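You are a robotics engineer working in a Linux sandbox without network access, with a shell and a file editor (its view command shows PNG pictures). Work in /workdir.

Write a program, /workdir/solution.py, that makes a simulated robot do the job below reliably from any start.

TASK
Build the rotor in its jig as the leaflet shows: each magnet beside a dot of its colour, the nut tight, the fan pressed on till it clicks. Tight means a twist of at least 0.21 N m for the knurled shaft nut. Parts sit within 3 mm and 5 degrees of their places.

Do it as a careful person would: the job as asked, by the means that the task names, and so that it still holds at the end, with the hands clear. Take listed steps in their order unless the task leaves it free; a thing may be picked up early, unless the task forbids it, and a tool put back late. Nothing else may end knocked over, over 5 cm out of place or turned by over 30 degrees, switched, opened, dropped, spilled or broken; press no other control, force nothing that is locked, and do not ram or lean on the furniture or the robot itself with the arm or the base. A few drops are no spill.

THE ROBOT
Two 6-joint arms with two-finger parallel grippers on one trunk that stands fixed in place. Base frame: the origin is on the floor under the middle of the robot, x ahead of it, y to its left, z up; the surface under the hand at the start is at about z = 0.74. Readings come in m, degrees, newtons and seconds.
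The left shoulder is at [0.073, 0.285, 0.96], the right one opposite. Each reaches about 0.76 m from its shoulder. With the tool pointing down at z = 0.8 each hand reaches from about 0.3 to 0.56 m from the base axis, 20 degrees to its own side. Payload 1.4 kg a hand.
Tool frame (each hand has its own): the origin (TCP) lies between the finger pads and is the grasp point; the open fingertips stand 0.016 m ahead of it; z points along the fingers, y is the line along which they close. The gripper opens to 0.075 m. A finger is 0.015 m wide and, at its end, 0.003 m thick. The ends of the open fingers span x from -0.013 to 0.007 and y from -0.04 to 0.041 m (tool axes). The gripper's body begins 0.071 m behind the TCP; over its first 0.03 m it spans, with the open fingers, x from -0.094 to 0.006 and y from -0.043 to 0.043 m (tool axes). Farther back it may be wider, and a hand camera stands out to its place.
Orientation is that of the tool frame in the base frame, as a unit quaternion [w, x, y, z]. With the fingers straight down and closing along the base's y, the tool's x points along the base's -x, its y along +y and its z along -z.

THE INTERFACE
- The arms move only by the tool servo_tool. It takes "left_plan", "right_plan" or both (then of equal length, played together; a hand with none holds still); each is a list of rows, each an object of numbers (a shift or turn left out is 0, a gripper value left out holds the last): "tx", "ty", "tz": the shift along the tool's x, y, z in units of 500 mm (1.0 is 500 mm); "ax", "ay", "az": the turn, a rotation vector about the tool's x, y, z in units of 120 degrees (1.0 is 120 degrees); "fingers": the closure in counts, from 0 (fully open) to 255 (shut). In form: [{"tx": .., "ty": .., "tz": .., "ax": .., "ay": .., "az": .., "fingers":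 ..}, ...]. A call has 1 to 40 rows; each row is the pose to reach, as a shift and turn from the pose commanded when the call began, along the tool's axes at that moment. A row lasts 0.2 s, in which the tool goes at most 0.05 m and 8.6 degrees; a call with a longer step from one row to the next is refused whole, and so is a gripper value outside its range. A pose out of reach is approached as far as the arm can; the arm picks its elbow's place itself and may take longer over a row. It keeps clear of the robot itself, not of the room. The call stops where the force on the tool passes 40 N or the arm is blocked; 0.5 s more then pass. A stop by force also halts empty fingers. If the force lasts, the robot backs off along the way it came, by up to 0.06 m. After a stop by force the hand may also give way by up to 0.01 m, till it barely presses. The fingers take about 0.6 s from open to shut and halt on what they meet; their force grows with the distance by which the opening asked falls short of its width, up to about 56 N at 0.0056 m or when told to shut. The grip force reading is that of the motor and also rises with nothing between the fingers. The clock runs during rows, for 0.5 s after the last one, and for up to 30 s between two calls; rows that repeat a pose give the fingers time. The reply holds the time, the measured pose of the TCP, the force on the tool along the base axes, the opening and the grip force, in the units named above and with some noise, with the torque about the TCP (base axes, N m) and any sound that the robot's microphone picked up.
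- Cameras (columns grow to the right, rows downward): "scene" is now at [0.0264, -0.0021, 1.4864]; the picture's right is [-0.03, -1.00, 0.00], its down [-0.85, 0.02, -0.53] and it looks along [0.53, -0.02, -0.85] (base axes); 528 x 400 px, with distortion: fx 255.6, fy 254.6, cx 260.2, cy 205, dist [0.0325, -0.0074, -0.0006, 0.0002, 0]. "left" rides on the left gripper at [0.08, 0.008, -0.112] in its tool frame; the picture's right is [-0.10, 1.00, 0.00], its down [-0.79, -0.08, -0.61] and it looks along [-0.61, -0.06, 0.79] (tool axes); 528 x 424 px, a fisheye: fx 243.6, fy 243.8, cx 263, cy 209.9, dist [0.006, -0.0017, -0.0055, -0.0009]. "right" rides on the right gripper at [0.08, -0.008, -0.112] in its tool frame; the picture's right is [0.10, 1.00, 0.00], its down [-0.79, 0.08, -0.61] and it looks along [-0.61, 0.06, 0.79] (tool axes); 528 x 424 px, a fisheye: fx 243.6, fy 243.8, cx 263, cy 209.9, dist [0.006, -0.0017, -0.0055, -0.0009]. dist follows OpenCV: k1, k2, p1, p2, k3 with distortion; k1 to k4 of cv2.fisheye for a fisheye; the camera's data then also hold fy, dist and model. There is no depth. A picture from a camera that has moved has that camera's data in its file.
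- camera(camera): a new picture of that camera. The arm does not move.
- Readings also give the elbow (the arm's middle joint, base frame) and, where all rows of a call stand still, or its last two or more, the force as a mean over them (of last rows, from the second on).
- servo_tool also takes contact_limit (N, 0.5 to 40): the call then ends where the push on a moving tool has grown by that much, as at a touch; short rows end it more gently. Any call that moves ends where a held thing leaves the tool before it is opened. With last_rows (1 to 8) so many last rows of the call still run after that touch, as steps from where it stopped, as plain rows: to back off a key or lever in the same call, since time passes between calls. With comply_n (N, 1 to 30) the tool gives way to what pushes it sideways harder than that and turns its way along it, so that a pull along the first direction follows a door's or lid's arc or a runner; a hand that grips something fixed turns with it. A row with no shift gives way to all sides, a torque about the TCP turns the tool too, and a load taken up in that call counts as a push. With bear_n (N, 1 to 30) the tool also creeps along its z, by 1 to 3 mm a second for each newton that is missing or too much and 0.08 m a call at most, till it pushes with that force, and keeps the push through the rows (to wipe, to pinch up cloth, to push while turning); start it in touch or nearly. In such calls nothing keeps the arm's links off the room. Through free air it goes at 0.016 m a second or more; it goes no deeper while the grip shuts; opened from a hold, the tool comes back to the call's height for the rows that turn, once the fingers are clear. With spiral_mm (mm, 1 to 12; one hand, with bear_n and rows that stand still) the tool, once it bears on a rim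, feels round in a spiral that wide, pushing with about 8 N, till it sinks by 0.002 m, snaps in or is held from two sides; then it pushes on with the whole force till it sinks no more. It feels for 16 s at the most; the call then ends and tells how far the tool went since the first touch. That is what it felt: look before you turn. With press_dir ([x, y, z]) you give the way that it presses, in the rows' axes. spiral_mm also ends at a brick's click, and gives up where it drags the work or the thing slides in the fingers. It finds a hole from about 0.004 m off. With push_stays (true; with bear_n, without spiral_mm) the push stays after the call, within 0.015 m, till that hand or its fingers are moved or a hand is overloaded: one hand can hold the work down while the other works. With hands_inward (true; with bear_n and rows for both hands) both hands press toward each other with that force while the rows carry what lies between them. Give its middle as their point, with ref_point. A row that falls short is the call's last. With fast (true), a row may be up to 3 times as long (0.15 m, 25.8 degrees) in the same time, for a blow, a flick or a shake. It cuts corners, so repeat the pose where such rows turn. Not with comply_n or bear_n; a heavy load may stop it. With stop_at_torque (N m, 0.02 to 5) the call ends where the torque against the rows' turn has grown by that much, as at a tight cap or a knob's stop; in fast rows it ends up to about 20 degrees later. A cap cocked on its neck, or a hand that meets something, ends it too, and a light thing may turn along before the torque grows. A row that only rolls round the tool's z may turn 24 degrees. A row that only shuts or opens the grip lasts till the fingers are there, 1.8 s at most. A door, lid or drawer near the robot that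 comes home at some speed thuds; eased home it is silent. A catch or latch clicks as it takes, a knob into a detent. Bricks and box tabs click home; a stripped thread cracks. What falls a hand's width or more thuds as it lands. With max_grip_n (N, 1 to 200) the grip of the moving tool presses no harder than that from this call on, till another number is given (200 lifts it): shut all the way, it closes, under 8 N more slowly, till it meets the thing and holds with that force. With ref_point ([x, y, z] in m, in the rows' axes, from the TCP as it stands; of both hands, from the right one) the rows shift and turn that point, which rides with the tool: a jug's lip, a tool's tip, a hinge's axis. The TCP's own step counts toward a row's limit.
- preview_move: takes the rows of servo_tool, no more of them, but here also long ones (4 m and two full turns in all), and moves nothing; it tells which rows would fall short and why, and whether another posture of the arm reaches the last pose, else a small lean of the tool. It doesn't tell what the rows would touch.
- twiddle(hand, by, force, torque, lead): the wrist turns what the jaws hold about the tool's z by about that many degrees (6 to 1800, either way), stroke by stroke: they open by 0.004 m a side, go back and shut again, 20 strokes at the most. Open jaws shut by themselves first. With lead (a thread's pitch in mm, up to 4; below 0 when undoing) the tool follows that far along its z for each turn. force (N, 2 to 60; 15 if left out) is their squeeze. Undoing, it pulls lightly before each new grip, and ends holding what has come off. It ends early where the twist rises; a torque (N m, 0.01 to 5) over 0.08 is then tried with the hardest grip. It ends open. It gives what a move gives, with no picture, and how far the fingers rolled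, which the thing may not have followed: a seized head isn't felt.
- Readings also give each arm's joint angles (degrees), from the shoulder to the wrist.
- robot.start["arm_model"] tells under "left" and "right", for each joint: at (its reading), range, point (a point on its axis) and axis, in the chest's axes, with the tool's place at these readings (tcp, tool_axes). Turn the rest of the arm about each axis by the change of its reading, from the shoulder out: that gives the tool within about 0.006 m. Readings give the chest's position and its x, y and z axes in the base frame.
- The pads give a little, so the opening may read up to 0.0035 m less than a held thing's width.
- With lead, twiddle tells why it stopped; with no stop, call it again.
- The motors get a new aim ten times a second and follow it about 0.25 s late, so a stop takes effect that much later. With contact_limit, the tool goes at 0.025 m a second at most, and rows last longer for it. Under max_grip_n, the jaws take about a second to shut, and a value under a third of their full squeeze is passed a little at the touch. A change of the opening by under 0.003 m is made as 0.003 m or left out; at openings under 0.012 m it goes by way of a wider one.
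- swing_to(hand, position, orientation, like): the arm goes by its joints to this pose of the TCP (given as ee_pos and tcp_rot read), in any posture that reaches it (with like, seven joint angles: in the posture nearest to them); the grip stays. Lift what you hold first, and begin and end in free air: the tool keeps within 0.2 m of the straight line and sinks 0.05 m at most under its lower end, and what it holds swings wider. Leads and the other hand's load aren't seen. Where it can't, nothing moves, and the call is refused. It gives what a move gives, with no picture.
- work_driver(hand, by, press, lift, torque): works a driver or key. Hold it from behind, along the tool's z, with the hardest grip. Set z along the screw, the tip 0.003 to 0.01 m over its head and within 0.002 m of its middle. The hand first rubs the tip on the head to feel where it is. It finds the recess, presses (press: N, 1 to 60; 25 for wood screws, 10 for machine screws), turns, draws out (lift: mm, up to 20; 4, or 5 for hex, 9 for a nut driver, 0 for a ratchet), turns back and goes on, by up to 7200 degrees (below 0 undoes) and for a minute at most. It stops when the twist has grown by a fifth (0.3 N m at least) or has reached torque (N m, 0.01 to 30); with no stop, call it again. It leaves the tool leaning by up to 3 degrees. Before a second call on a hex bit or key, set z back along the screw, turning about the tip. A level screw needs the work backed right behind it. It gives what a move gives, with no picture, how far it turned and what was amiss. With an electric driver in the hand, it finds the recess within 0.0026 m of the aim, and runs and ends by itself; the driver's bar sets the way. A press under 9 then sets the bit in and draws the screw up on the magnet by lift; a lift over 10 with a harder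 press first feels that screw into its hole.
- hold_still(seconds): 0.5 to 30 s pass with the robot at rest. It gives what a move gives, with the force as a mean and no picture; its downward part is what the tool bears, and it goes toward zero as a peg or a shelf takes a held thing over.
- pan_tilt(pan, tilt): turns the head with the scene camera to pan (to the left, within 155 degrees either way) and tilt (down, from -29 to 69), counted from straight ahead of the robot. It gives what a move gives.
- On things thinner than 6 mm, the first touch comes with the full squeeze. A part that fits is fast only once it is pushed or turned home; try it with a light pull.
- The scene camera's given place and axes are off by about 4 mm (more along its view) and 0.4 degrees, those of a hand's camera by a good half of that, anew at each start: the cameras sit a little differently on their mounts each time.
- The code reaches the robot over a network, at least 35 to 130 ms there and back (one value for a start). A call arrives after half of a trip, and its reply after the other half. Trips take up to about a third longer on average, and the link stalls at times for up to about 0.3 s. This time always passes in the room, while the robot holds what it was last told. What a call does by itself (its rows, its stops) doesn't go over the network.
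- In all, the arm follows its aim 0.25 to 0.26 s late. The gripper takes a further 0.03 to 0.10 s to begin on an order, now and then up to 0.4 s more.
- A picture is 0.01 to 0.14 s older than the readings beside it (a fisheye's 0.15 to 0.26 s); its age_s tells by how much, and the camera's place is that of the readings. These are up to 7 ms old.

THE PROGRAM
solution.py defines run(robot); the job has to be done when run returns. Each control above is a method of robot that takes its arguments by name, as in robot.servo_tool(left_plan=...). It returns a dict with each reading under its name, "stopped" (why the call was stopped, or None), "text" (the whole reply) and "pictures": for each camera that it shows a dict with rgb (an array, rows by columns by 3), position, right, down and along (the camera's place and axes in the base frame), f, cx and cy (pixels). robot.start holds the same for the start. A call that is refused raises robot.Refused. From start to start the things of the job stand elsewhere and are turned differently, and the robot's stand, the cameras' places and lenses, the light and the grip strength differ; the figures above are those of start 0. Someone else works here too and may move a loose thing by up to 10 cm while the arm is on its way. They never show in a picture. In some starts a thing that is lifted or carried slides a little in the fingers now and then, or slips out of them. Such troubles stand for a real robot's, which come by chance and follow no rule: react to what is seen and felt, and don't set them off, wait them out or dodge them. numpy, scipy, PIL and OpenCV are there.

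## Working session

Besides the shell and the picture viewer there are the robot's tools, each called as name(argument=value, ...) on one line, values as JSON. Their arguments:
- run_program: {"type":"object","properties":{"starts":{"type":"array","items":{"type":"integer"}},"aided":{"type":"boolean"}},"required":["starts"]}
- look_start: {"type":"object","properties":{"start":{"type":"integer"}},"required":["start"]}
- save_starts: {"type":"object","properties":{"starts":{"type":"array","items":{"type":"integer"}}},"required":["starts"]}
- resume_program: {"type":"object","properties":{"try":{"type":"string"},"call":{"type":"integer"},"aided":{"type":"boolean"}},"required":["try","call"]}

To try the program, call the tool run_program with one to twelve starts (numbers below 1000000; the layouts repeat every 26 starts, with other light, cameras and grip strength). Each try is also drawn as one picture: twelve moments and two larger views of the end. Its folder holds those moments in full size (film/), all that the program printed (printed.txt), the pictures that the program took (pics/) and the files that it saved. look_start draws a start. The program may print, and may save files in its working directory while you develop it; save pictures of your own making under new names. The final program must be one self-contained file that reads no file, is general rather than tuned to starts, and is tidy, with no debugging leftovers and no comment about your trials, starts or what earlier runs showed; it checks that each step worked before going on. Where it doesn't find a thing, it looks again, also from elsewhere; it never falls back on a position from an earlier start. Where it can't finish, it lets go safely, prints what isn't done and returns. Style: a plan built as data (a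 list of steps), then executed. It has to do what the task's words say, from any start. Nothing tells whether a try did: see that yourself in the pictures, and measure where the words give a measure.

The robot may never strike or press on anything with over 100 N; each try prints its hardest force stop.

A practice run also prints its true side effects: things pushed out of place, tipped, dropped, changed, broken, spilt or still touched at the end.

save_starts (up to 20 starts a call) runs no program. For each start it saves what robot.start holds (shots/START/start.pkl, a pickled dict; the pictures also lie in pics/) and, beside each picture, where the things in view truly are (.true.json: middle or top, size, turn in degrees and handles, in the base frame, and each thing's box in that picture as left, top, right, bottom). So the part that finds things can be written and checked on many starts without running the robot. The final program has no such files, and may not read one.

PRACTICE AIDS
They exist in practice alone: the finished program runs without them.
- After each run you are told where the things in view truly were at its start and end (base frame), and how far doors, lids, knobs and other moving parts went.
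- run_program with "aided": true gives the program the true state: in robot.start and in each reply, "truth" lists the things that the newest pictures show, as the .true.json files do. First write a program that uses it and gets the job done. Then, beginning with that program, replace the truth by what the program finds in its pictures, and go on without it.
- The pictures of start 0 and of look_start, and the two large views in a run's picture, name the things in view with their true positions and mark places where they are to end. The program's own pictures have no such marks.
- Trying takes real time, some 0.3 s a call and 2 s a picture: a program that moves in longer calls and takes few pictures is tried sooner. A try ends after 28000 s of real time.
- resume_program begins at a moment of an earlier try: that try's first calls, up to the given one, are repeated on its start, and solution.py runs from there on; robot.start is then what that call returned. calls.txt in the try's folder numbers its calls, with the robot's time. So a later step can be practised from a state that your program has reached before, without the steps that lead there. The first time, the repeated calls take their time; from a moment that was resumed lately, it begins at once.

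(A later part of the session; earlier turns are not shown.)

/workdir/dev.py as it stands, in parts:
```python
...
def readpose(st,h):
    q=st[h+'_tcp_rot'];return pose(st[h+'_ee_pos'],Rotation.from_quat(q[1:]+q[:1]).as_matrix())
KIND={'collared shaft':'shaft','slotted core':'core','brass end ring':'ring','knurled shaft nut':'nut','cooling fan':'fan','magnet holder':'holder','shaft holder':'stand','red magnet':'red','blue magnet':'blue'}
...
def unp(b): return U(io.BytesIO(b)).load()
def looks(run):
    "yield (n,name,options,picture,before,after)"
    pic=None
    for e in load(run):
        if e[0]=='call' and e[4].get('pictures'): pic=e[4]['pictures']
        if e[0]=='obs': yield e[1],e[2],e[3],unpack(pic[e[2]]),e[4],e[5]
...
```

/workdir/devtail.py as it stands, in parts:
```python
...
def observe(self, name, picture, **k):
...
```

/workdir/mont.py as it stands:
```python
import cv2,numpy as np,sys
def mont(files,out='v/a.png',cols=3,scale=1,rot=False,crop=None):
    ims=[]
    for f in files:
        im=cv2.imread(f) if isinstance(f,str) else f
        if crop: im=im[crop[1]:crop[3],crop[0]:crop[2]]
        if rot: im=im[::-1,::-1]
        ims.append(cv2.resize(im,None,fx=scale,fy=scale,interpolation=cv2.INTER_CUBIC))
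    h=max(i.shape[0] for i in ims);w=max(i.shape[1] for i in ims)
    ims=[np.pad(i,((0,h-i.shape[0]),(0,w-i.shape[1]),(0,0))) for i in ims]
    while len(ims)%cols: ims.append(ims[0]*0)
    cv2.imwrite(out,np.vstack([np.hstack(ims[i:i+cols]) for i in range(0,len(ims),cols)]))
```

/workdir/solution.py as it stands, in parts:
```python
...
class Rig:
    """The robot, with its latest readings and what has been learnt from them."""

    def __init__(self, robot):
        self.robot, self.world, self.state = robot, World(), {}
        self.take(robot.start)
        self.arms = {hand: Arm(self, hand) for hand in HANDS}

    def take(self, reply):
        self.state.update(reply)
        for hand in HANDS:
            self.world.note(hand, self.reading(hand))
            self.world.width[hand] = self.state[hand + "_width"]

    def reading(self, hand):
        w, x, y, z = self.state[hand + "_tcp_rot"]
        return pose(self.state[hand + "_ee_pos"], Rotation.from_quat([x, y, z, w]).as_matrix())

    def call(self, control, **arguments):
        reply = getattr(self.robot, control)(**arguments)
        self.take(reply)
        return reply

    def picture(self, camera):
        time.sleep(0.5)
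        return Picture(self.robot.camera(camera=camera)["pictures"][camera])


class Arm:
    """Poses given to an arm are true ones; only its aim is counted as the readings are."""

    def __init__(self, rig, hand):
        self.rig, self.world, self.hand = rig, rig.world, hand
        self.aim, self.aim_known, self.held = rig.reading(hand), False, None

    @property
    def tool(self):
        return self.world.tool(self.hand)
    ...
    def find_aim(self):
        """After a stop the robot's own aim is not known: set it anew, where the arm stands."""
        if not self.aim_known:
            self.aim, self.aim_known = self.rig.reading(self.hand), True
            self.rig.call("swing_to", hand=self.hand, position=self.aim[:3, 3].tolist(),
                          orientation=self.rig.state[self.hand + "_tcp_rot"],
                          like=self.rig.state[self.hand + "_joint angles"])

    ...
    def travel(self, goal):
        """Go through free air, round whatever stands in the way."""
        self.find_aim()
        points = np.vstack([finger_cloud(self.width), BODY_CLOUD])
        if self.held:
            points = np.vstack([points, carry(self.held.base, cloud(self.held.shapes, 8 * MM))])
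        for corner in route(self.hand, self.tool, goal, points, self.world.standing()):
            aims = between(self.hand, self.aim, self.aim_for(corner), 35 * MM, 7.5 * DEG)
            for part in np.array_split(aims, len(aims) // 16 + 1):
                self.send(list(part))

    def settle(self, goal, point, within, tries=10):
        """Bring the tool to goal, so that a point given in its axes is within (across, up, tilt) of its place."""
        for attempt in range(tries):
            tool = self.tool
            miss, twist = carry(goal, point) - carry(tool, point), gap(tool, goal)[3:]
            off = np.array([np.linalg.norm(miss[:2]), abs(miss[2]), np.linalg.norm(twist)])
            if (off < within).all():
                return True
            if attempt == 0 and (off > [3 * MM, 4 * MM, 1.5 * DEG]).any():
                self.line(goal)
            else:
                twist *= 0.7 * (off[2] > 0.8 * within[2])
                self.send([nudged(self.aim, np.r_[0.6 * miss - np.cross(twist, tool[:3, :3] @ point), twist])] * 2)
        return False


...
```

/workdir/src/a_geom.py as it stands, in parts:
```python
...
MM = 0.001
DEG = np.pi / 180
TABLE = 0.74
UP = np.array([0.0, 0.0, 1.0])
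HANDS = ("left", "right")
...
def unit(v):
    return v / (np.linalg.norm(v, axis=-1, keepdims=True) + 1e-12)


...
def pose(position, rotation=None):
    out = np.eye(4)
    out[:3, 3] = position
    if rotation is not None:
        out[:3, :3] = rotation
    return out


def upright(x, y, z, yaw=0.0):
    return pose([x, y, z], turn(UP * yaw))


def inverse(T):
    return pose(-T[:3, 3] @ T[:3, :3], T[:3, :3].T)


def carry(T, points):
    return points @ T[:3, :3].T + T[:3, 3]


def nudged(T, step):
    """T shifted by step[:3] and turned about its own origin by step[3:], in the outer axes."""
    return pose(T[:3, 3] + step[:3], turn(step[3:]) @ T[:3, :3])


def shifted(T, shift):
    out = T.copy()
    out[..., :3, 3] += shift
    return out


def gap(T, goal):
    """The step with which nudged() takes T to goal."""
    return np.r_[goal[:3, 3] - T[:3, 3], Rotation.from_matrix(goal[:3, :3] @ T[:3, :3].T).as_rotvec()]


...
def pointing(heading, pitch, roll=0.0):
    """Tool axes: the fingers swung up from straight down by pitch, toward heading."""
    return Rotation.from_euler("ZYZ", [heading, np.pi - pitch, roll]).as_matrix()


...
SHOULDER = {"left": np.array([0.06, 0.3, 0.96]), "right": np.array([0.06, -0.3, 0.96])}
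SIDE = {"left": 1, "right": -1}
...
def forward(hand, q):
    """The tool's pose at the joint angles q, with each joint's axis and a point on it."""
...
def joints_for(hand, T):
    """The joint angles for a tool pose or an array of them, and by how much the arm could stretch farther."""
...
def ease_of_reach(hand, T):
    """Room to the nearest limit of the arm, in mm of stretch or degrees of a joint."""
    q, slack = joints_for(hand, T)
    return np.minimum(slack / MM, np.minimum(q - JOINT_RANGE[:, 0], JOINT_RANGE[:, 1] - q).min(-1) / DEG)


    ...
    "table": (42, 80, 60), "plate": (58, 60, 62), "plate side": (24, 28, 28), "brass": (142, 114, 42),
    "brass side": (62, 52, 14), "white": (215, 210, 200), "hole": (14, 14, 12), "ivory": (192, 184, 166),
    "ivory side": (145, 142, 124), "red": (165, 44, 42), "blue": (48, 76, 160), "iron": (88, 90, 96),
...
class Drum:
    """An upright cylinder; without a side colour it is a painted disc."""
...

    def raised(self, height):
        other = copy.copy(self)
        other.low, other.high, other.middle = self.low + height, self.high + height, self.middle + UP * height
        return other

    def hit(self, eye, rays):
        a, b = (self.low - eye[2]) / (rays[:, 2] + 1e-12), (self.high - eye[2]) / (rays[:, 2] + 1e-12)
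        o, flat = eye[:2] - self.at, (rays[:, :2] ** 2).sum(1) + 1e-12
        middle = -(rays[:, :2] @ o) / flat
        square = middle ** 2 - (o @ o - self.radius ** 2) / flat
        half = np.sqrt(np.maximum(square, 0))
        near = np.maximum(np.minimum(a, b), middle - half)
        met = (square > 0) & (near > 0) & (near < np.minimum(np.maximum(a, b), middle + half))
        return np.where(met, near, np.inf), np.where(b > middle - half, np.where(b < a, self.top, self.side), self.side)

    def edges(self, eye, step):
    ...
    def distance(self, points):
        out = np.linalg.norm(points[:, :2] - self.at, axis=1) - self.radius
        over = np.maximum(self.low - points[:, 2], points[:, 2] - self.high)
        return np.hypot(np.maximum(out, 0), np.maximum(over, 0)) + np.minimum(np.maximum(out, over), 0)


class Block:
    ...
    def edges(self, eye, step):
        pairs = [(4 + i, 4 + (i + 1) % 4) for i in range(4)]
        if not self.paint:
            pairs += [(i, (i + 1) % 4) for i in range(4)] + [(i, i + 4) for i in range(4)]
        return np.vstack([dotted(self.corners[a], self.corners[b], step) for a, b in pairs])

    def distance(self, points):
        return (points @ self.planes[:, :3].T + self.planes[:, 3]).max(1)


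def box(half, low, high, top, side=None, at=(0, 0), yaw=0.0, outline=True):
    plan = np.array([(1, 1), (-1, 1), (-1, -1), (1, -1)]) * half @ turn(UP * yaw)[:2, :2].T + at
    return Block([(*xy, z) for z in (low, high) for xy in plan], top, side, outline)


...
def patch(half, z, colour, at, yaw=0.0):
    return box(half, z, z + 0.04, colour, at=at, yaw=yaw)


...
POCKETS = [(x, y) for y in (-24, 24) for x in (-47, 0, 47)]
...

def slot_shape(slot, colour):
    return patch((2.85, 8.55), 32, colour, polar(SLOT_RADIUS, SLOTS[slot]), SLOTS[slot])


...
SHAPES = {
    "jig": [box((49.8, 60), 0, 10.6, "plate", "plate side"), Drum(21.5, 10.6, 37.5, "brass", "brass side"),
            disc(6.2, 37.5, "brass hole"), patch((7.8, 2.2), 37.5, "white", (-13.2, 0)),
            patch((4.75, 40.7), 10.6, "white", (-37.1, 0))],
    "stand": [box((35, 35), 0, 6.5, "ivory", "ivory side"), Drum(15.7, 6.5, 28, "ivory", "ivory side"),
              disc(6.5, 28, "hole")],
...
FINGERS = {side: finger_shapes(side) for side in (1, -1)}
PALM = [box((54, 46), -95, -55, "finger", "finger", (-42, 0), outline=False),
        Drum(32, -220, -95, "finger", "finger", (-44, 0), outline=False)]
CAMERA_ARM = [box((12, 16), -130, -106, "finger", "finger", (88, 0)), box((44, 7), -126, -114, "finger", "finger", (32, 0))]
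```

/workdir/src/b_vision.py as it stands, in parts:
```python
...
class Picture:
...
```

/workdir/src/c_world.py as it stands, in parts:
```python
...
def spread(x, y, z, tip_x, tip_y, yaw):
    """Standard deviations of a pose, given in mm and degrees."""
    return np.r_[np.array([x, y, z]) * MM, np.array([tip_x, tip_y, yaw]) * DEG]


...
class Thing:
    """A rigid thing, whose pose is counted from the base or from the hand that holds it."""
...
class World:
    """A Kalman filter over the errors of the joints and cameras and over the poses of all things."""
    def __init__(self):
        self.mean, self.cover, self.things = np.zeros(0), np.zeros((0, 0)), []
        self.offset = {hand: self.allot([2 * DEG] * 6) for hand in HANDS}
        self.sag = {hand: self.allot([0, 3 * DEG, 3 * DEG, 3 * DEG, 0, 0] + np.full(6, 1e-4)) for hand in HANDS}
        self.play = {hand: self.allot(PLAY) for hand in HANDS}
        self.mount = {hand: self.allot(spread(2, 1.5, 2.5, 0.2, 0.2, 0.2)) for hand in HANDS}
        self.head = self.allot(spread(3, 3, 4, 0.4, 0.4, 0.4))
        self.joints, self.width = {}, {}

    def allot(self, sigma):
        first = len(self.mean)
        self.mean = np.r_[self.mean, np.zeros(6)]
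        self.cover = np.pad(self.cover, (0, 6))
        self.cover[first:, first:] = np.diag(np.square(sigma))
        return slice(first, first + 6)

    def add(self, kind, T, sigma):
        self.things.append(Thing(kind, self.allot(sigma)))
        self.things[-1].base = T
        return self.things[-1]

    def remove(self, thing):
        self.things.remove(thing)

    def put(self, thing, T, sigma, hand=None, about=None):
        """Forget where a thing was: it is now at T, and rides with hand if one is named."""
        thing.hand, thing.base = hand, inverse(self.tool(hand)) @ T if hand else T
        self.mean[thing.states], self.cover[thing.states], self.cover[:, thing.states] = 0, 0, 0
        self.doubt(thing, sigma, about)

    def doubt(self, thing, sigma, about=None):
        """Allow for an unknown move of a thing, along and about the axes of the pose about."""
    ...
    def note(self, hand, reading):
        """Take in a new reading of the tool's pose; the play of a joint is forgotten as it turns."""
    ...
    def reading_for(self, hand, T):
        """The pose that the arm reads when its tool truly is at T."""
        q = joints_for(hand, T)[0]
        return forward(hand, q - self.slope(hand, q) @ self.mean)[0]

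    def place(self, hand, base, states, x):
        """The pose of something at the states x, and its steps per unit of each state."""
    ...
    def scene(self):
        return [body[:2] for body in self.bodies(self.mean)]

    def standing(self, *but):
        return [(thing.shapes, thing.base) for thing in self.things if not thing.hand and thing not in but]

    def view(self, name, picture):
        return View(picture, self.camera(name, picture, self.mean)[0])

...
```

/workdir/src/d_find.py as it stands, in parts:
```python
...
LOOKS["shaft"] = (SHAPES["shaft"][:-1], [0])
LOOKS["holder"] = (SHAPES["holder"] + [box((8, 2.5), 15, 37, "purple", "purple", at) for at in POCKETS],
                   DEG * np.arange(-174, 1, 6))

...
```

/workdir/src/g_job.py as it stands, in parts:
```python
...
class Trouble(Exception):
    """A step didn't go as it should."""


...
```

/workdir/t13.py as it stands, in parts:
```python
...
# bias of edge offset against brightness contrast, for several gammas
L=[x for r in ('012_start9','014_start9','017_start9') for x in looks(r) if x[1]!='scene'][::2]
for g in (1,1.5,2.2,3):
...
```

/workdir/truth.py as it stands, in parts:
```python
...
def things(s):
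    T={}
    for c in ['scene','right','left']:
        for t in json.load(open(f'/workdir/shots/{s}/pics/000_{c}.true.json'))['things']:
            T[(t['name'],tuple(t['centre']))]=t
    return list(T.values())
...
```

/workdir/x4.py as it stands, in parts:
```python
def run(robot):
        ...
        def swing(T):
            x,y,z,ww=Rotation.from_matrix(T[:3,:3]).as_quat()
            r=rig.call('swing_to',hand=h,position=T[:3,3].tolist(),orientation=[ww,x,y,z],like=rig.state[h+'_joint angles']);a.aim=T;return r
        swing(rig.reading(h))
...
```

```bash
cd /workdir && df -h . | tail -1; du -sh runs; cat runs/030_start9/pics/$(ls runs/030_start9/pics | head -1) | head -c 600; ls runs/030_start9/pics runs/012_start9/pics| head -30; grep -h "stopped in row" runs/029_start9/printed.txt | head -2; head -5 runs/030_start9/calls.txt; cat > t20.py <<'E'
from dev import *
res={}
for n,name,k,pic,b,a in looks('012_start9'):
    if name=='scene': continue
    w0=unp(a);sh=[t for t in w0.things if t.kind=='shaft'][0]
    if np.linalg.norm(w0.pose(sh)[:3,3]-w0.view(name,pic).eye)>.3: continue
    out=[]
    for lo,hi in ((32,36.5),(32,38),(33,38),(34,38),(33,37)):
        w=unp(a);sh=[t for t in w.things if t.kind=='shaft'][0]
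        sh.shapes=[Drum(27,lo,hi,'brass','brass side'),Drum(6,0,lo,'chrome','chrome',outline=False),Drum(6,hi,73,'brass','brass',outline=False)]+SHAPES['shaft'][3:5]+[patch((9.8,2.05),hi,'white',(-16.6,0))]
        w.doubt(sh,spread(1,1,1,.3,.3,1));s=w.observe(name,pic);out.append('%d z%.1f'%(100*s.get(sh,0),(w.pose(sh)[2,3]-TABLE)*1e3))
    print(n,out)
E
python3 t20.py; cat runs/012_start9/printed.txt | cut -c1-160 | head -60
```

```text
/dev/vda        252G  2.1G   80G   3% /
512M	runs
{"position": [0.4282, -0.0788, 0.941], "right": [-0.6281, 0.778, -0.0138], "down": [0.1981, 0.1771, 0.964], "along": [0.7525, 0.6028, -0.2654], "f": 243.6, "cx": 263.0, "cy": 209.9, "fy": 243.8, "dist": [0.006, -0.0017, -0.0055, -0.0009], "model": "fisheye", "age_s": 0.209}runs/012_start9/pics:
000_left.json
000_left.png
000_right.json
000_right.png
000_scene.json
000_scene.png
007_scene.json
007_scene.png
010_left.json
010_left.png
012_left.json
012_left.png
019_right.json
019_right.png
021_right.json
021_right.png
028_right.json
028_right.png
034_left.json
034_left.png
037_left.json
037_left.png
040_left.json
040_left.png
042_left.json
042_left.png
046_left.json
046_left.png
048_left.json
 #634 send r {} t 883.9 F [-10.4, -6.5, 14.5] M [0.06, -0.13, 0.07] w 51.9 g 38.3 stopped in row 4 (right hand): the force on the tool passed its limit at 51 N (the readings are from after the stop); the commanded pose is now the measured one ['stops so far: 1, the hardest at 51 N', 'stopped in row 4 (right hand): the force on the tool passed its limit at 51 N (the readings are from after the stop); the commanded pose is now the measured one']
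1 0.8 s servo_tool
2 1.6 s servo_tool
3 2.3 s swing_to
4 5.7 s servo_tool
5 6.8 s pan_tilt
33 ['79 z-0.6', '81 z-0.8', '80 z-0.8', '83 z-0.8', '81 z-0.6']
36 ['72 z-0.5', '70 z-1.3', '69 z-1.3', '72 z-1.3', '73 z-0.8']
38 ['63 z-0.3', '58 z-1.3', '60 z-1.3', '61 z-1.3', '61 z-0.6']
42 ['62 z-0.2', '55 z-0.9', '56 z-1.0', '57 z-1.0', '63 z-0.3']
45 ['61 z14.8', '47 z14.0', '48 z14.2', '53 z14.2', '62 z14.6']
48 ['68 z42.5', '53 z41.2', '59 z41.2', '63 z41.2', '66 z42.3']
54 ['70 z40.2', '54 z39.0', '59 z39.0', '64 z39.0', '70 z39.8']
 #6 look scene 0.2s  ho92 ji87 st100 co75 sh90 ri54 nu100
 #8 look left 0.5s [ 3.12 -5.74 -1.67 -0.96  0.48  1.77] ji82 st100 co72 sh76
 #10 look left 0.3s [-1.44  3.85  2.08  0.09  0.16 -0.32] ho63 ji93 st98 co60 ri92 nu92
 #15 look right 0.6s [ 2.25 -7.38 -2.59 -3.22  0.81  1.67] ho80 ji89 fa94 co86 nu88
 #17 look right 0.3s [-4.2   0.63  2.4  -0.16  0.35 -0.26] ho74 ji89 st90 fa100 co88 ri84 nu100
 #22 look right 0.3s [-0.66  0.26  1.42  0.25 -0.05 -0.  ] ho66 ji90 st89 fa92 co85 ri84 nu94
 #27 look left 0.3s [ 0.85 -0.52 -0.64  0.03  0.05 -0.14] ho100 ji84 st95 co62 ri94 nu92 re68 bl93 re92 bl92 re92 bl73
 #29 look left 0.2s [-0.08 -0.01 -0.72 -0.06  0.09 -0.17] ji86 st100 co61 sh68 ri92 nu100
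 #31 look left 0.3s [ 0.42  1.86 -0.72  0.21  0.06  0.51] ho96 ji89 st98 co62 ri94 nu92 re86 bl75 re76 bl93 re78 bl92
 #33 look left 0.1s [ 0.41  0.43  3.1  -0.32 -0.4   0.15] ji91 st97 sh82 ri97
leaflet (722.4 -85.0 0.0) tilt 0.0,0.0 yaw -0.1
holder (419.7 -180.5 0.0) tilt -0.0,0.0 yaw -84.5
jig (533.1 -5.8 0.0) tilt 0.1,0.0 yaw -0.4
stand (604.1 133.4 0.0) tilt -0.0,0.0 yaw -0.5
fan (566.0 -319.6 0.0) tilt -0.0,0.0 yaw -0.0
core (423.3 101.7 -0.0) tilt 0.0,0.0 yaw -36.0
shaft (520.3 339.7 0.0) tilt 0.0,0.0 yaw 12.0
ring (640.7 1.6 -0.0) tilt -0.0,0.0 yaw 0.0
nut (506.7 -178.2 -0.0) tilt -0.0,0.0 yaw -0.0
red (391.2 -135.0 5.0) tilt 0.1,-0.0 yaw 5.1
blue (395.9 -181.9 5.0) tilt 0.1,-0.1 yaw 6.0
red (400.3 -228.5 5.0) tilt 0.0,0.0 yaw 6.1
blue (438.6 -130.2 5.0) tilt -0.2,0.0 yaw 5.6
red (443.2 -176.9 5.0) tilt -0.2,0.0 yaw 5.7
blue (448.2 -223.8 5.0) tilt 0.1,0.0 yaw 6.3
['red', 'blue', 'red', 'blue', 'red', 'blue']
== mark survey at call 33 t 58.8
(np.float64(0.5503038493123964), 'left', Grip(tips=0.076, width=0.012, room=0.024, force=45))
 #34 send l {'max_grip_n': np.int64(200)} t 60.7 F [0.7, 1.1, 1.1] M [-0.03, -0.04, -0.06] w 36.0 g 0.1 None []
 #36 look left 0.1s [-0.37 -1.64  1.11 -0.4   0.14  0.02] st82 co85 sh70
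 #38 look left 0.1s [ 0.23  1.59  1.52 -0.12 -0.17  0.19] ji90 st74 co81 sh59 ri77
 #41 settle 3 calls True [ 0.12 -0.24  0.19] [-0.1   0.45 -0.13]
 #42 look left 0.1s [-0.03  0.17  0.02 -0.   -0.03  0.  ] ji91 st74 co83 sh60 ri79
 #43 send l {'max_grip_n': np.int64(45)} t 70.3 F [-2.6, -0.8, 0.5] M [0.0, -0.05, -0.03] w 11.0 g 38.5 None []
 #45 look left 0.1s [-0.55  0.12 -0.8  -0.01  0.16  0.09] ji89 st90 co87 sh53 held shaft [ 1.54 -2.15  0.76 -0.74 -0.37  1.26]
== mark picked at call 45 t 71.7
 #48 look left 0.2s [-1.02 -0.09 -3.1   0.38  0.19 -0.29] ho96 ji75 st95 fa94 sh63 ri95 nu96 re88 bl81 re92 bl80 re81 bl81 held shaft [-0.25  0.26 -0.07  0.46  
 #53 settle 5 calls True [ 0.03  0.56 -0.58] [-0.05  0.05  0.11]
 #54 look left 0.2s [ 0.35  0.95 -0.25  0.14 -0.01  0.11] ho98 ji74 st97 fa95 sh65 ri97 nu96 re88 bl93 re92 bl85 re84 bl81 held shaft [-0.09  0.07 -0.07  0.24  
 #56 settle 2 calls True [ 0.35 -0.19  0.4 ] [-0.51 -0.23  0.26]
== mark hover at call 56 t 82.9
(-0.3 0.2 40.6) tilt 0.2,-0.5 yaw -0.3
 #57 send l {'bear_n': np.int64(6), 'spiral_mm': np.int64(4), 'press_dir': 1} t 89.0 F [-2.0, 0.7, 2.9] M [-0.03, -0.18, 0.04] w 11.0 g 37.7 stopped in row 1 (l
 #58 look left 0.2s [-0.26 -0.16 -0.47  0.03  0.05 -0.03] ho94 ji75 st97 fa100 sh55 ri97 nu90 re88 bl88 re84 bl90 re83 bl69 held shaft [-0.03  0.16 -0.04  0.17 
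(1.8 -2.4 21.7) tilt -0.4,0.8 yaw -0.1Traceback (most recent call last):
  File "/workdir/t20.py", line 11, in <module>
    w.doubt(sh,spread(1,1,1,.3,.3,1));s=w.observe(name,pic);out.append('%d z%.1f'%(100*s.get(sh,0),(w.pose(sh)[2,3]-TABLE)*1e3))
                                        ~~~~~~~~~^^^^^^^^^^
  File "/workdir/src/c_world.py", line 199, in observe
    x = self.search(name, picture, steady, self.mean, self.cover) if len(steady) > 1 else self.mean
        ~~~~~~~~~~~^^^^^^^^^^^^^^^^^^^^^^^^^^^^^^^^^^^^^^^^^^^^^^
  File "/workdir/src/c_world.py", line 151, in search
    _, pixels, ways = np.linalg.svd(J @ root / np.sqrt(len(J)), full_matrices=False)
                      ~~~~~~~~~~~~~^^^^^^^^^^^^^^^^^^^^^^^^^^^^^^^^^^^^^^^^^^^^^^^^^
    u, s, vh = gufunc(a, signature=signature)
               ~~~~~~^^^^^^^^^^^^^^^^^^^^^^^^
    raise LinAlgError("SVD did not converge")
numpy.linalg.LinAlgError: SVD did not converge
```

```bash
cd /workdir && cat > t20.py <<'E'
from dev import *
np.seterr(all='warn')
for n,name,k,pic,b,a in looks('012_start9'):
    if n!=58: continue
    w=unp(a);print(np.isnan(w.cover).any(),np.isnan(w.mean).any(),np.linalg.eigvalsh(w.cover)[[0,-1]])
    for lo,hi in ((32,36.5),(32,38),(33,38),(34,38),(33,37)):
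        w=unp(a);sh=[t for t in w.things if t.kind=='shaft'][0]
        sh.shapes=[Drum(27,lo,hi,'brass','brass side'),Drum(6,0,lo,'chrome','chrome',outline=False),Drum(6,hi,73,'brass','brass',outline=False)]+SHAPES['shaft'][3:5]+[patch((9.8,2.05),hi,'white',(-16.6,0))]
        w.doubt(sh,spread(1,1,1,.3,.3,1))
        try: s=w.observe(name,pic);print('ok')
        except Exception as e:
            import sys;tb=sys.exc_info()[2]
            while tb.tb_frame.f_code.co_name!='search': tb=tb.tb_next
            L=tb.tb_frame.f_locals;M=L['J']@L['root'];print(e,np.isnan(L['J']).any(),np.isnan(L['root']).any(),M.shape,np.isfinite(M).all())
E
python3 t20.py
```

```text
False False [0. 0.]
ok
ok
SVD did not converge False False (560, 144) True
ok
SVD did not converge False False (560, 144) True
```

```bash
cd /workdir && cp -r src src_old && python3 - <<'E'
import re
def sub(f,a,b):
    s=open(f).read();assert s.count(a)==1,(f,a,s.count(a));open(f,'w').write(s.replace(a,b))
sub('src/c_world.py','''        _, pixels, ways = np.linalg.svd(J @ root / np.sqrt(len(J)), full_matrices=False)
        root, pixels = root @ ways[:6].T, pixels[:6]
''','''        values, ways = np.linalg.eigh((J @ root).T @ (J @ root) / len(J))
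        root, pixels = root @ ways[:, :-7:-1], np.sqrt(np.maximum(values[:-7:-1], 1e-12))
''')
sub('src/a_geom.py','''    def hit(self, eye, rays):
        slope = rays''','''    def raised(self, height):
        other = copy.copy(self)
        other.corners, other.middle = self.corners + UP * height, self.middle + UP * height
        other.planes = np.c_[self.planes[:, :3], self.planes[:, 3] - self.planes[:, 2] * height]
        return other

    def hit(self, eye, rays):
        slope = rays''')
sub('src/a_geom.py','''def slot_shape(slot, colour):
    return patch((2.85, 8.55), 32, colour,''','''def slot_shape(slot, colour):
    return patch((2.85, 8.55), 32 if colour == "hole" else 32.05, colour,''')
sub('src/d_find.py','box((8, 2.5), 15, 37, "purple", "purple", at) for at in POCKETS],\n                   DEG','box((8, 2.5), 15, 37, "purple", "purple", at, outline=False) for at in POCKETS],\n                   DEG')
sub('src/c_world.py','''        self.things.remove(thing)
''','''        """Give up a thing; the next one to be added gets its states."""
        self.things.remove(thing)
        self.spare.append(thing.states)
''')
sub('src/c_world.py','''        self.things.append(Thing(kind, self.allot(sigma)))
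        self.things[-1].base = T
        return self.things[-1]
''','''        thing = Thing(kind, self.spare.pop() if self.spare else self.allot(sigma))
        self.things.append(thing)
        self.put(thing, T, sigma)
        return thing
''')
sub('src/c_world.py','''        self.mean, self.cover, self.things = np.zeros(0), np.zeros((0, 0)), []
''','''        self.mean, self.cover, self.things, self.spare = np.zeros(0), np.zeros((0, 0)), [], []
''')
E
cat > src/e_arm.py <<'E'


# ---------------------------------------------------------------- driving the arms

OPEN = 75 * MM
FRICTION = DEG * np.array([0.04, 0.28, 0.13, 0.5, 0.45, 0.37])
STIFFNESS = np.array([400, 400, 400, 14, 14, 14])
WEIGHT = {"shaft": 1.6, "core": 3.8, "ring": 0.9, "nut": 0.4}
MOST_BIAS = spread(4, 4, 4, 1, 1, 1)


class Trouble(Exception):
    """A step didn't go as it should."""


class Rig:
    """The robot, with its latest readings and what has been learnt from them."""

    def __init__(self, robot):
        self.robot, self.world, self.state, self.snapped = robot, World(), {}, False
        self.take(robot.start)
        self.arms = {hand: Arm(self, hand) for hand in HANDS}

    def take(self, reply):
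        self.state.update(reply)
        self.snapped |= any(line.startswith("heard") and ("snap" in line or "click" in line)
                            for line in reply.get("text", "").splitlines())
        for hand in HANDS:
            self.world.note(hand, self.reading(hand))
            self.world.width[hand] = self.state[hand + "_width"]

    def reading(self, hand):
        w, x, y, z = self.state[hand + "_tcp_rot"]
        return pose(self.state[hand + "_ee_pos"], Rotation.from_quat([x, y, z, w]).as_matrix())

    def call(self, control, **arguments):
        try:
            reply = getattr(self.robot, control)(**arguments)
        except self.robot.Refused as refusal:
            raise Trouble(f"{control} was refused: {refusal}") from None
        self.take(reply)
        return reply

    def picture(self, camera):
        time.sleep(0.5)
        return Picture(self.call("camera", camera=camera)["pictures"][camera])


class Arm:
    """Poses given to an arm are true ones; only its aim is counted as the readings are."""

    def __init__(self, rig, hand):
        self.rig, self.world, self.hand = rig, rig.world, hand
        self.aim, self.aim_known, self.bias = rig.reading(hand), False, np.zeros(6)
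        self.held, self.held_width = None, 0.0

    @property
    def tool(self):
        return self.world.tool(self.hand)

    @property
    def width(self):
        return self.world.width[self.hand]

    def send(self, aims, width=None, **options):
        """Play a list of aims, in steps and calls as long as servo_tool takes them."""
        steps = []
        for last, aim in zip([self.aim] + aims, aims):
            steps += along(last, aim, 45 * MM, 8 * DEG)
        for part in np.array_split(steps, len(steps) // 20 + 1):
            rows = []
            for step in inverse(self.aim) @ part:
                values = np.r_[step[:3, 3] / 0.5, Rotation.from_matrix(step[:3, :3]).as_rotvec() / (120 * DEG)]
                rows.append(dict(zip(("tx", "ty", "tz", "ax", "ay", "az"), values.tolist())))
                if width is not None:
                    rows[-1]["fingers"] = int(np.clip(round(255 * (1 - width / OPEN)), 0, 255))
            stopped = self.rig.call("servo_tool", **{self.hand + "_plan": rows}, **options)["stopped"]
            self.aim = part[-1]
            if stopped:
                for arm in self.rig.arms.values():
                    arm.aim, arm.aim_known = self.rig.reading(arm.hand), False
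            if self.held and self.width < 0.6 * self.held_width:
                lost, self.held = self.held, None
                self.world.put(lost, upright(*self.world.pose(lost)[:2, 3], TABLE), spread(15, 15, 0.1, 0.1, 0.1, 3))
                raise Trouble(f"the {lost.kind} slipped out of the fingers")
            if stopped:
                raise Trouble(stopped)

    def grip(self, width, force=200):
        self.send([self.aim], width, max_grip_n=force)

    def find_aim(self):
        """After a stop the robot's own aim is not known: set it anew, where the arm stands."""
        if not self.aim_known:
            self.aim, self.aim_known = self.rig.reading(self.hand), True
            self.rig.call("swing_to", hand=self.hand, position=self.aim[:3, 3].tolist(),
                          orientation=self.rig.state[self.hand + "_tcp_rot"],
                          like=self.rig.state[self.hand + "_joint angles"])

    def aim_for(self, q, way, push):
        """The aim that brings joints, moving that way, to q: they stop short, and give under a load or a push."""
        T, axes, points = forward(self.hand, q)
        weight = (WEIGHT.get(self.held.kind, 0) if self.held else 0) - push
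        sag = weight * (np.cross(T[:3, 3] - points, UP) * axes).sum(1) / STIFFNESS
        slack = FRICTION * np.tanh(np.cbrt(4 * way / FRICTION))
        return nudged(forward(self.hand, q + sag + slack)[0], self.bias)

    def follow(self, goals, rest=2, push=0.0):
        """Take the tool through the goals, pushing down with a force at each, and rest for some rows."""
        self.find_aim()
        joints = [self.world.joints[self.hand]] * 3
        joints += [joints_for(self.hand, self.world.reading_for(self.hand, goal))[0] for goal in goals]
        aims = [self.aim_for(q, q - before, force)
                for before, q, force in zip(joints, joints[3:], np.broadcast_to(push, len(goals)))]
        self.send(aims + aims[-1:] * rest)

    def line(self, goal, step=12 * MM):
        self.follow(along(self.tool, goal, step, 5 * DEG))

    def travel(self, goal):
        """Go through free air, round whatever stands in the way."""
        points = np.vstack([finger_cloud(self.width), BODY_CLOUD])
        if self.held:
            points = np.vstack([points, carry(self.held.base, cloud(self.held.shapes, 8 * MM))])
        self.bias *= np.exp(-np.linalg.norm(gap(self.tool, goal)[:3]) / 0.3)
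        for corner in route(self.hand, self.tool, goal, points, self.world.standing()):
            self.follow(between(self.hand, self.tool, corner, 35 * MM, 7 * DEG), rest=0)

    def settle(self, goal, point, within, tries=8):
        """Bring the tool to goal, so that a point given in its axes is within (across, up, tilt) of its place."""
        for attempt in range(tries):
            miss, twist = carry(goal, point) - carry(self.tool, point), gap(self.tool, goal)[3:]
            off = np.array([np.linalg.norm(miss[:2]), abs(miss[2]), np.linalg.norm(twist)])
            if (off < np.multiply(within, 1 + 0.1 * attempt)).all():
                return
            self.line(goal)
            self.bias = np.clip(self.bias + 0.3 * gap(self.tool, goal), -MOST_BIAS, MOST_BIAS)

    def bear(self, rotation, pushes, shift=0.0):
        """Press down with the fingertips where they stand, with one force after the other, or drag them along."""
        there = pose(carry(self.tool, TIP) - rotation @ TIP, rotation)
        self.follow([shifted(there, shift * share) for share in np.linspace(0, 1, len(pushes))], push=pushes)
E
cat > src/f_plan.py <<'E'


# ---------------------------------------------------------------- choosing grips and ways

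Grip = namedtuple("Grip", "tips width room force headings")
ANY_HEADING = DEG * np.arange(-180, 180, 5)
GRIPS = {   # height of the fingertips on the part, its width there, extra opening, squeeze in N, headings in its axes
    "shaft": [Grip(76 * MM, 12 * MM, 24 * MM, 45, ANY_HEADING)],
    "core": [Grip(12 * MM, 56 * MM, 19 * MM, 50, ANY_HEADING)],
    "ring": [Grip(5.5 * MM, 28 * MM, 18 * MM, 40, ANY_HEADING)],
    "nut": [Grip(4 * MM, 28 * MM, 16 * MM, 40, ANY_HEADING)],
    "fan": [Grip(3 * MM, 54 * MM, 18 * MM, 35, ANY_HEADING)],
    "red": [Grip(20 * MM, 16 * MM, 12 * MM, 50, (0, np.pi)), Grip(20 * MM, 5 * MM, 14 * MM, 50, (np.pi / 2, -np.pi / 2))],
}
GRIPS["blue"] = GRIPS["red"]
End = namedtuple("End", "poses rise opening")   # where a part may lie, how far it goes straight up, share of the opening
Hold = namedtuple("Hold", "cost hand grip tool picks")   # the tool's pose in the part's axes, the pose picked at each end
NO_HOLD = Hold(np.inf, None, None, None, None)
PAD, TIP = np.array([0, 0, 9 * MM]), np.array([5.9 * MM, 0, 15.6 * MM])
PITCHES = DEG * np.r_[10:55:2.5, 55:71:5]
PARKED = {hand: pose([0.22, 0.5 * SIDE[hand], 0.98], pointing(45 * DEG * SIDE[hand], 10 * DEG)) for hand in HANDS}


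def cloud(shapes, step):
    return np.vstack([shape.edges(np.ones(3), step)[:, :3] for shape in shapes])


FINGER_CLOUD = {side: np.vstack([cloud(FINGERS[side][:3], 4 * MM), cloud(FINGERS[side][3:], 11 * MM)])
                for side in FINGERS}
BODY_CLOUD = cloud(PALM + CAMERA_ARM, 12 * MM)


def finger_cloud(width):
    return np.vstack([points + [0, side * width / 2, 0] for side, points in FINGER_CLOUD.items()])


def distances(points, scene, far=25 * MM):
    """How near a cloud of points comes to each body of a scene."""
    out = np.full(len(scene), far)
    low, high = points.min(0), points.max(0)
    for k, (shapes, T) in enumerate(scene):
        for shape in shapes:
            middle = carry(T, shape.middle)
            if np.linalg.norm(middle - np.clip(middle, low, high)) < shape.bound + far:
                out[k] = min(out[k], shape.distance((points - T[:3, 3]) @ T[:3, :3]).min())
    return out


def clearance(points, scene, far=25 * MM):
    return distances(points, scene, far).min(initial=far)


def gripping(grip, heading, pitch):
    """The tool's pose in the axes of an upright part that it grips."""
    R = pointing(heading, pitch)
    return pose(np.r_[-(R @ PAD)[:2], grip.tips - (R @ TIP)[2]], R)


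def strain(hand, T):
    """The cost of working at the arm's limits."""
    ease = ease_of_reach(hand, T)
    return np.where(ease > 4, 60 / np.clip(ease, 4, 60) - 1, np.inf)


def crowding(T, width, scene):
    """The cost of the hand's nearness to things."""
    body = carry(T, BODY_CLOUD)
    room = np.r_[distances(carry(T, finger_cloud(width)), scene), distances(body, scene) - 3 * MM,
                 body[:, 2].min() - TABLE]
    return np.inf if room.min() < 0.5 * MM else 12 * np.exp(-room / (3 * MM)).sum()


def best_hold(ends, grips, scene):
    """The easiest hold on a part that serves at each of ends."""
    options = []
    for grip in grips:
        tools = np.array([gripping(grip, heading, pitch) for heading in grip.headings for pitch in PITCHES])
        for hand in HANDS:
            cost, picks = np.tile(((PITCHES / DEG - 27) / 15) ** 2, len(grip.headings)), []
            for end in ends:
                T = np.array(end.poses)[:, None] @ tools
                strains = np.maximum(strain(hand, T), strain(hand, shifted(T, UP * end.rise)))
                cost, picks = cost + strains.min(0), picks + [strains.argmin(0)]
            options += [Hold(cost[i], hand, grip, tools[i], [pick[i] for pick in picks])
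                        for i in np.flatnonzero(cost < np.inf)]
    best = NO_HOLD
    for hold in sorted(options, key=lambda option: option.cost):
        cost = hold.cost
        for end, pick in zip(ends, hold.picks):
            if cost < best.cost:
                cost += crowding(end.poses[pick] @ hold.tool, hold.grip.width + end.opening * hold.grip.room, scene)
        best = min(best, hold._replace(cost=cost), key=lambda option: option.cost)
    return best


def best_swing(T, grip):
    """The hand, pitch and falling headings of the longest easy stroke round an upright part."""
    options = []
    for hand in HANDS:
        out = T[:3, 3] - SHOULDER[hand]
        headings = np.arctan2(out[1], out[0]) + DEG * np.linspace(52, -52, 17)
        for pitch in DEG * np.arange(25, 46, 5):
            ease = ease_of_reach(hand, pose(T[:3, 3]) @ [gripping(grip, heading, pitch) for heading in headings])
            worth = np.minimum(ease[ease > 10], 20).sum() - abs(pitch / DEG - 30)
            options.append((worth, hand, pitch, headings[ease > 10]))
    return max(options, key=lambda option: option[0])[1:]


def along(start, goal, step, angle):
    """Poses from start, left out, to goal, along a straight line."""
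    whole = gap(start, goal)
    count = int(max(np.linalg.norm(whole[:3]) / step, np.linalg.norm(whole[3:]) / angle)) + 1
    return [nudged(start, whole * (i + 1) / count) for i in range(count)]


def between(hand, start, goal, step, angle):
    """Poses from start, left out, to goal, along a straight line of the joints."""
    q0, q1 = joints_for(hand, start)[0], joints_for(hand, goal)[0]
    poses = np.array([forward(hand, q0 + (q1 - q0) * share)[0] for share in np.linspace(0, 1, 7)])
    legs = np.array([gap(a, b) for a, b in zip(poses, poses[1:])])
    count = 6 * max(np.linalg.norm(legs[:, :3], axis=1).max() / step, np.linalg.norm(legs[:, 3:], axis=1).max() / angle)
    return [forward(hand, q0 + (q1 - q0) * share)[0] for share in np.linspace(0, 1, int(count) + 2)[1:]]


def inward(hand, T):
    """The level direction from a pose toward a shoulder."""
    return unit((SHOULDER[hand] - T[:3, 3]) * [1, 1, 0])


def lifted(hand, T, height):
    """T raised to a height, and drawn toward the shoulder as far as the arm needs for it."""
    choices = [shifted(T, UP * max(height - T[2, 3], 0) + inward(hand, T) * far) for far in np.arange(0, 0.25, 0.01)]
    return max(choices, key=lambda choice: min(ease_of_reach(hand, choice), 12))


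def backed(tool, far):
    return shifted(tool, far * unit(UP * 0.4 - tool[:3, 2]))


def level_axes(tool):
    """A level pose at the finger pads, with y along the line on which they close."""
    return upright(*carry(tool, PAD), np.arctan2(-tool[0, 1], tool[1, 1]))


def route(hand, start, goal, points, scene):
    """The corners of a low way for the hand's cloud of points that keeps clear of a scene."""
    def room(T):
        cloud_there = carry(T, points)
        return min(clearance(cloud_there, scene), cloud_there[:, 2].min() - TABLE)

    def tightness(corners):
        worst = 0.0
        for a, b in zip([start] + corners, corners):
            for T in between(hand, a, b, 12 * MM, 5 * DEG):
                needed = min(own + 0.25 * np.linalg.norm(T[:3, 3] - end[:3, 3]) for end, own in ends)
                worst = max(worst, min(needed, 22 * MM) - room(T))
        return worst

    ends = [(T, min(room(T), 8 * MM) - 2 * MM) for T in (start, goal)]
    ways = [[goal]] + [[lifted(hand, T, height) for T in (start, goal) if T[2, 3] < height] + [goal]
                       for height in np.arange(0.82, 1.05, 0.03)]
    tried = []
    for corners in ways:
        tried.append((tightness(corners), corners))
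        if tried[-1][0] <= 0:
            break
    return min(tried, key=lambda way: way[0])[1]
E
```

```text
(no output)
```

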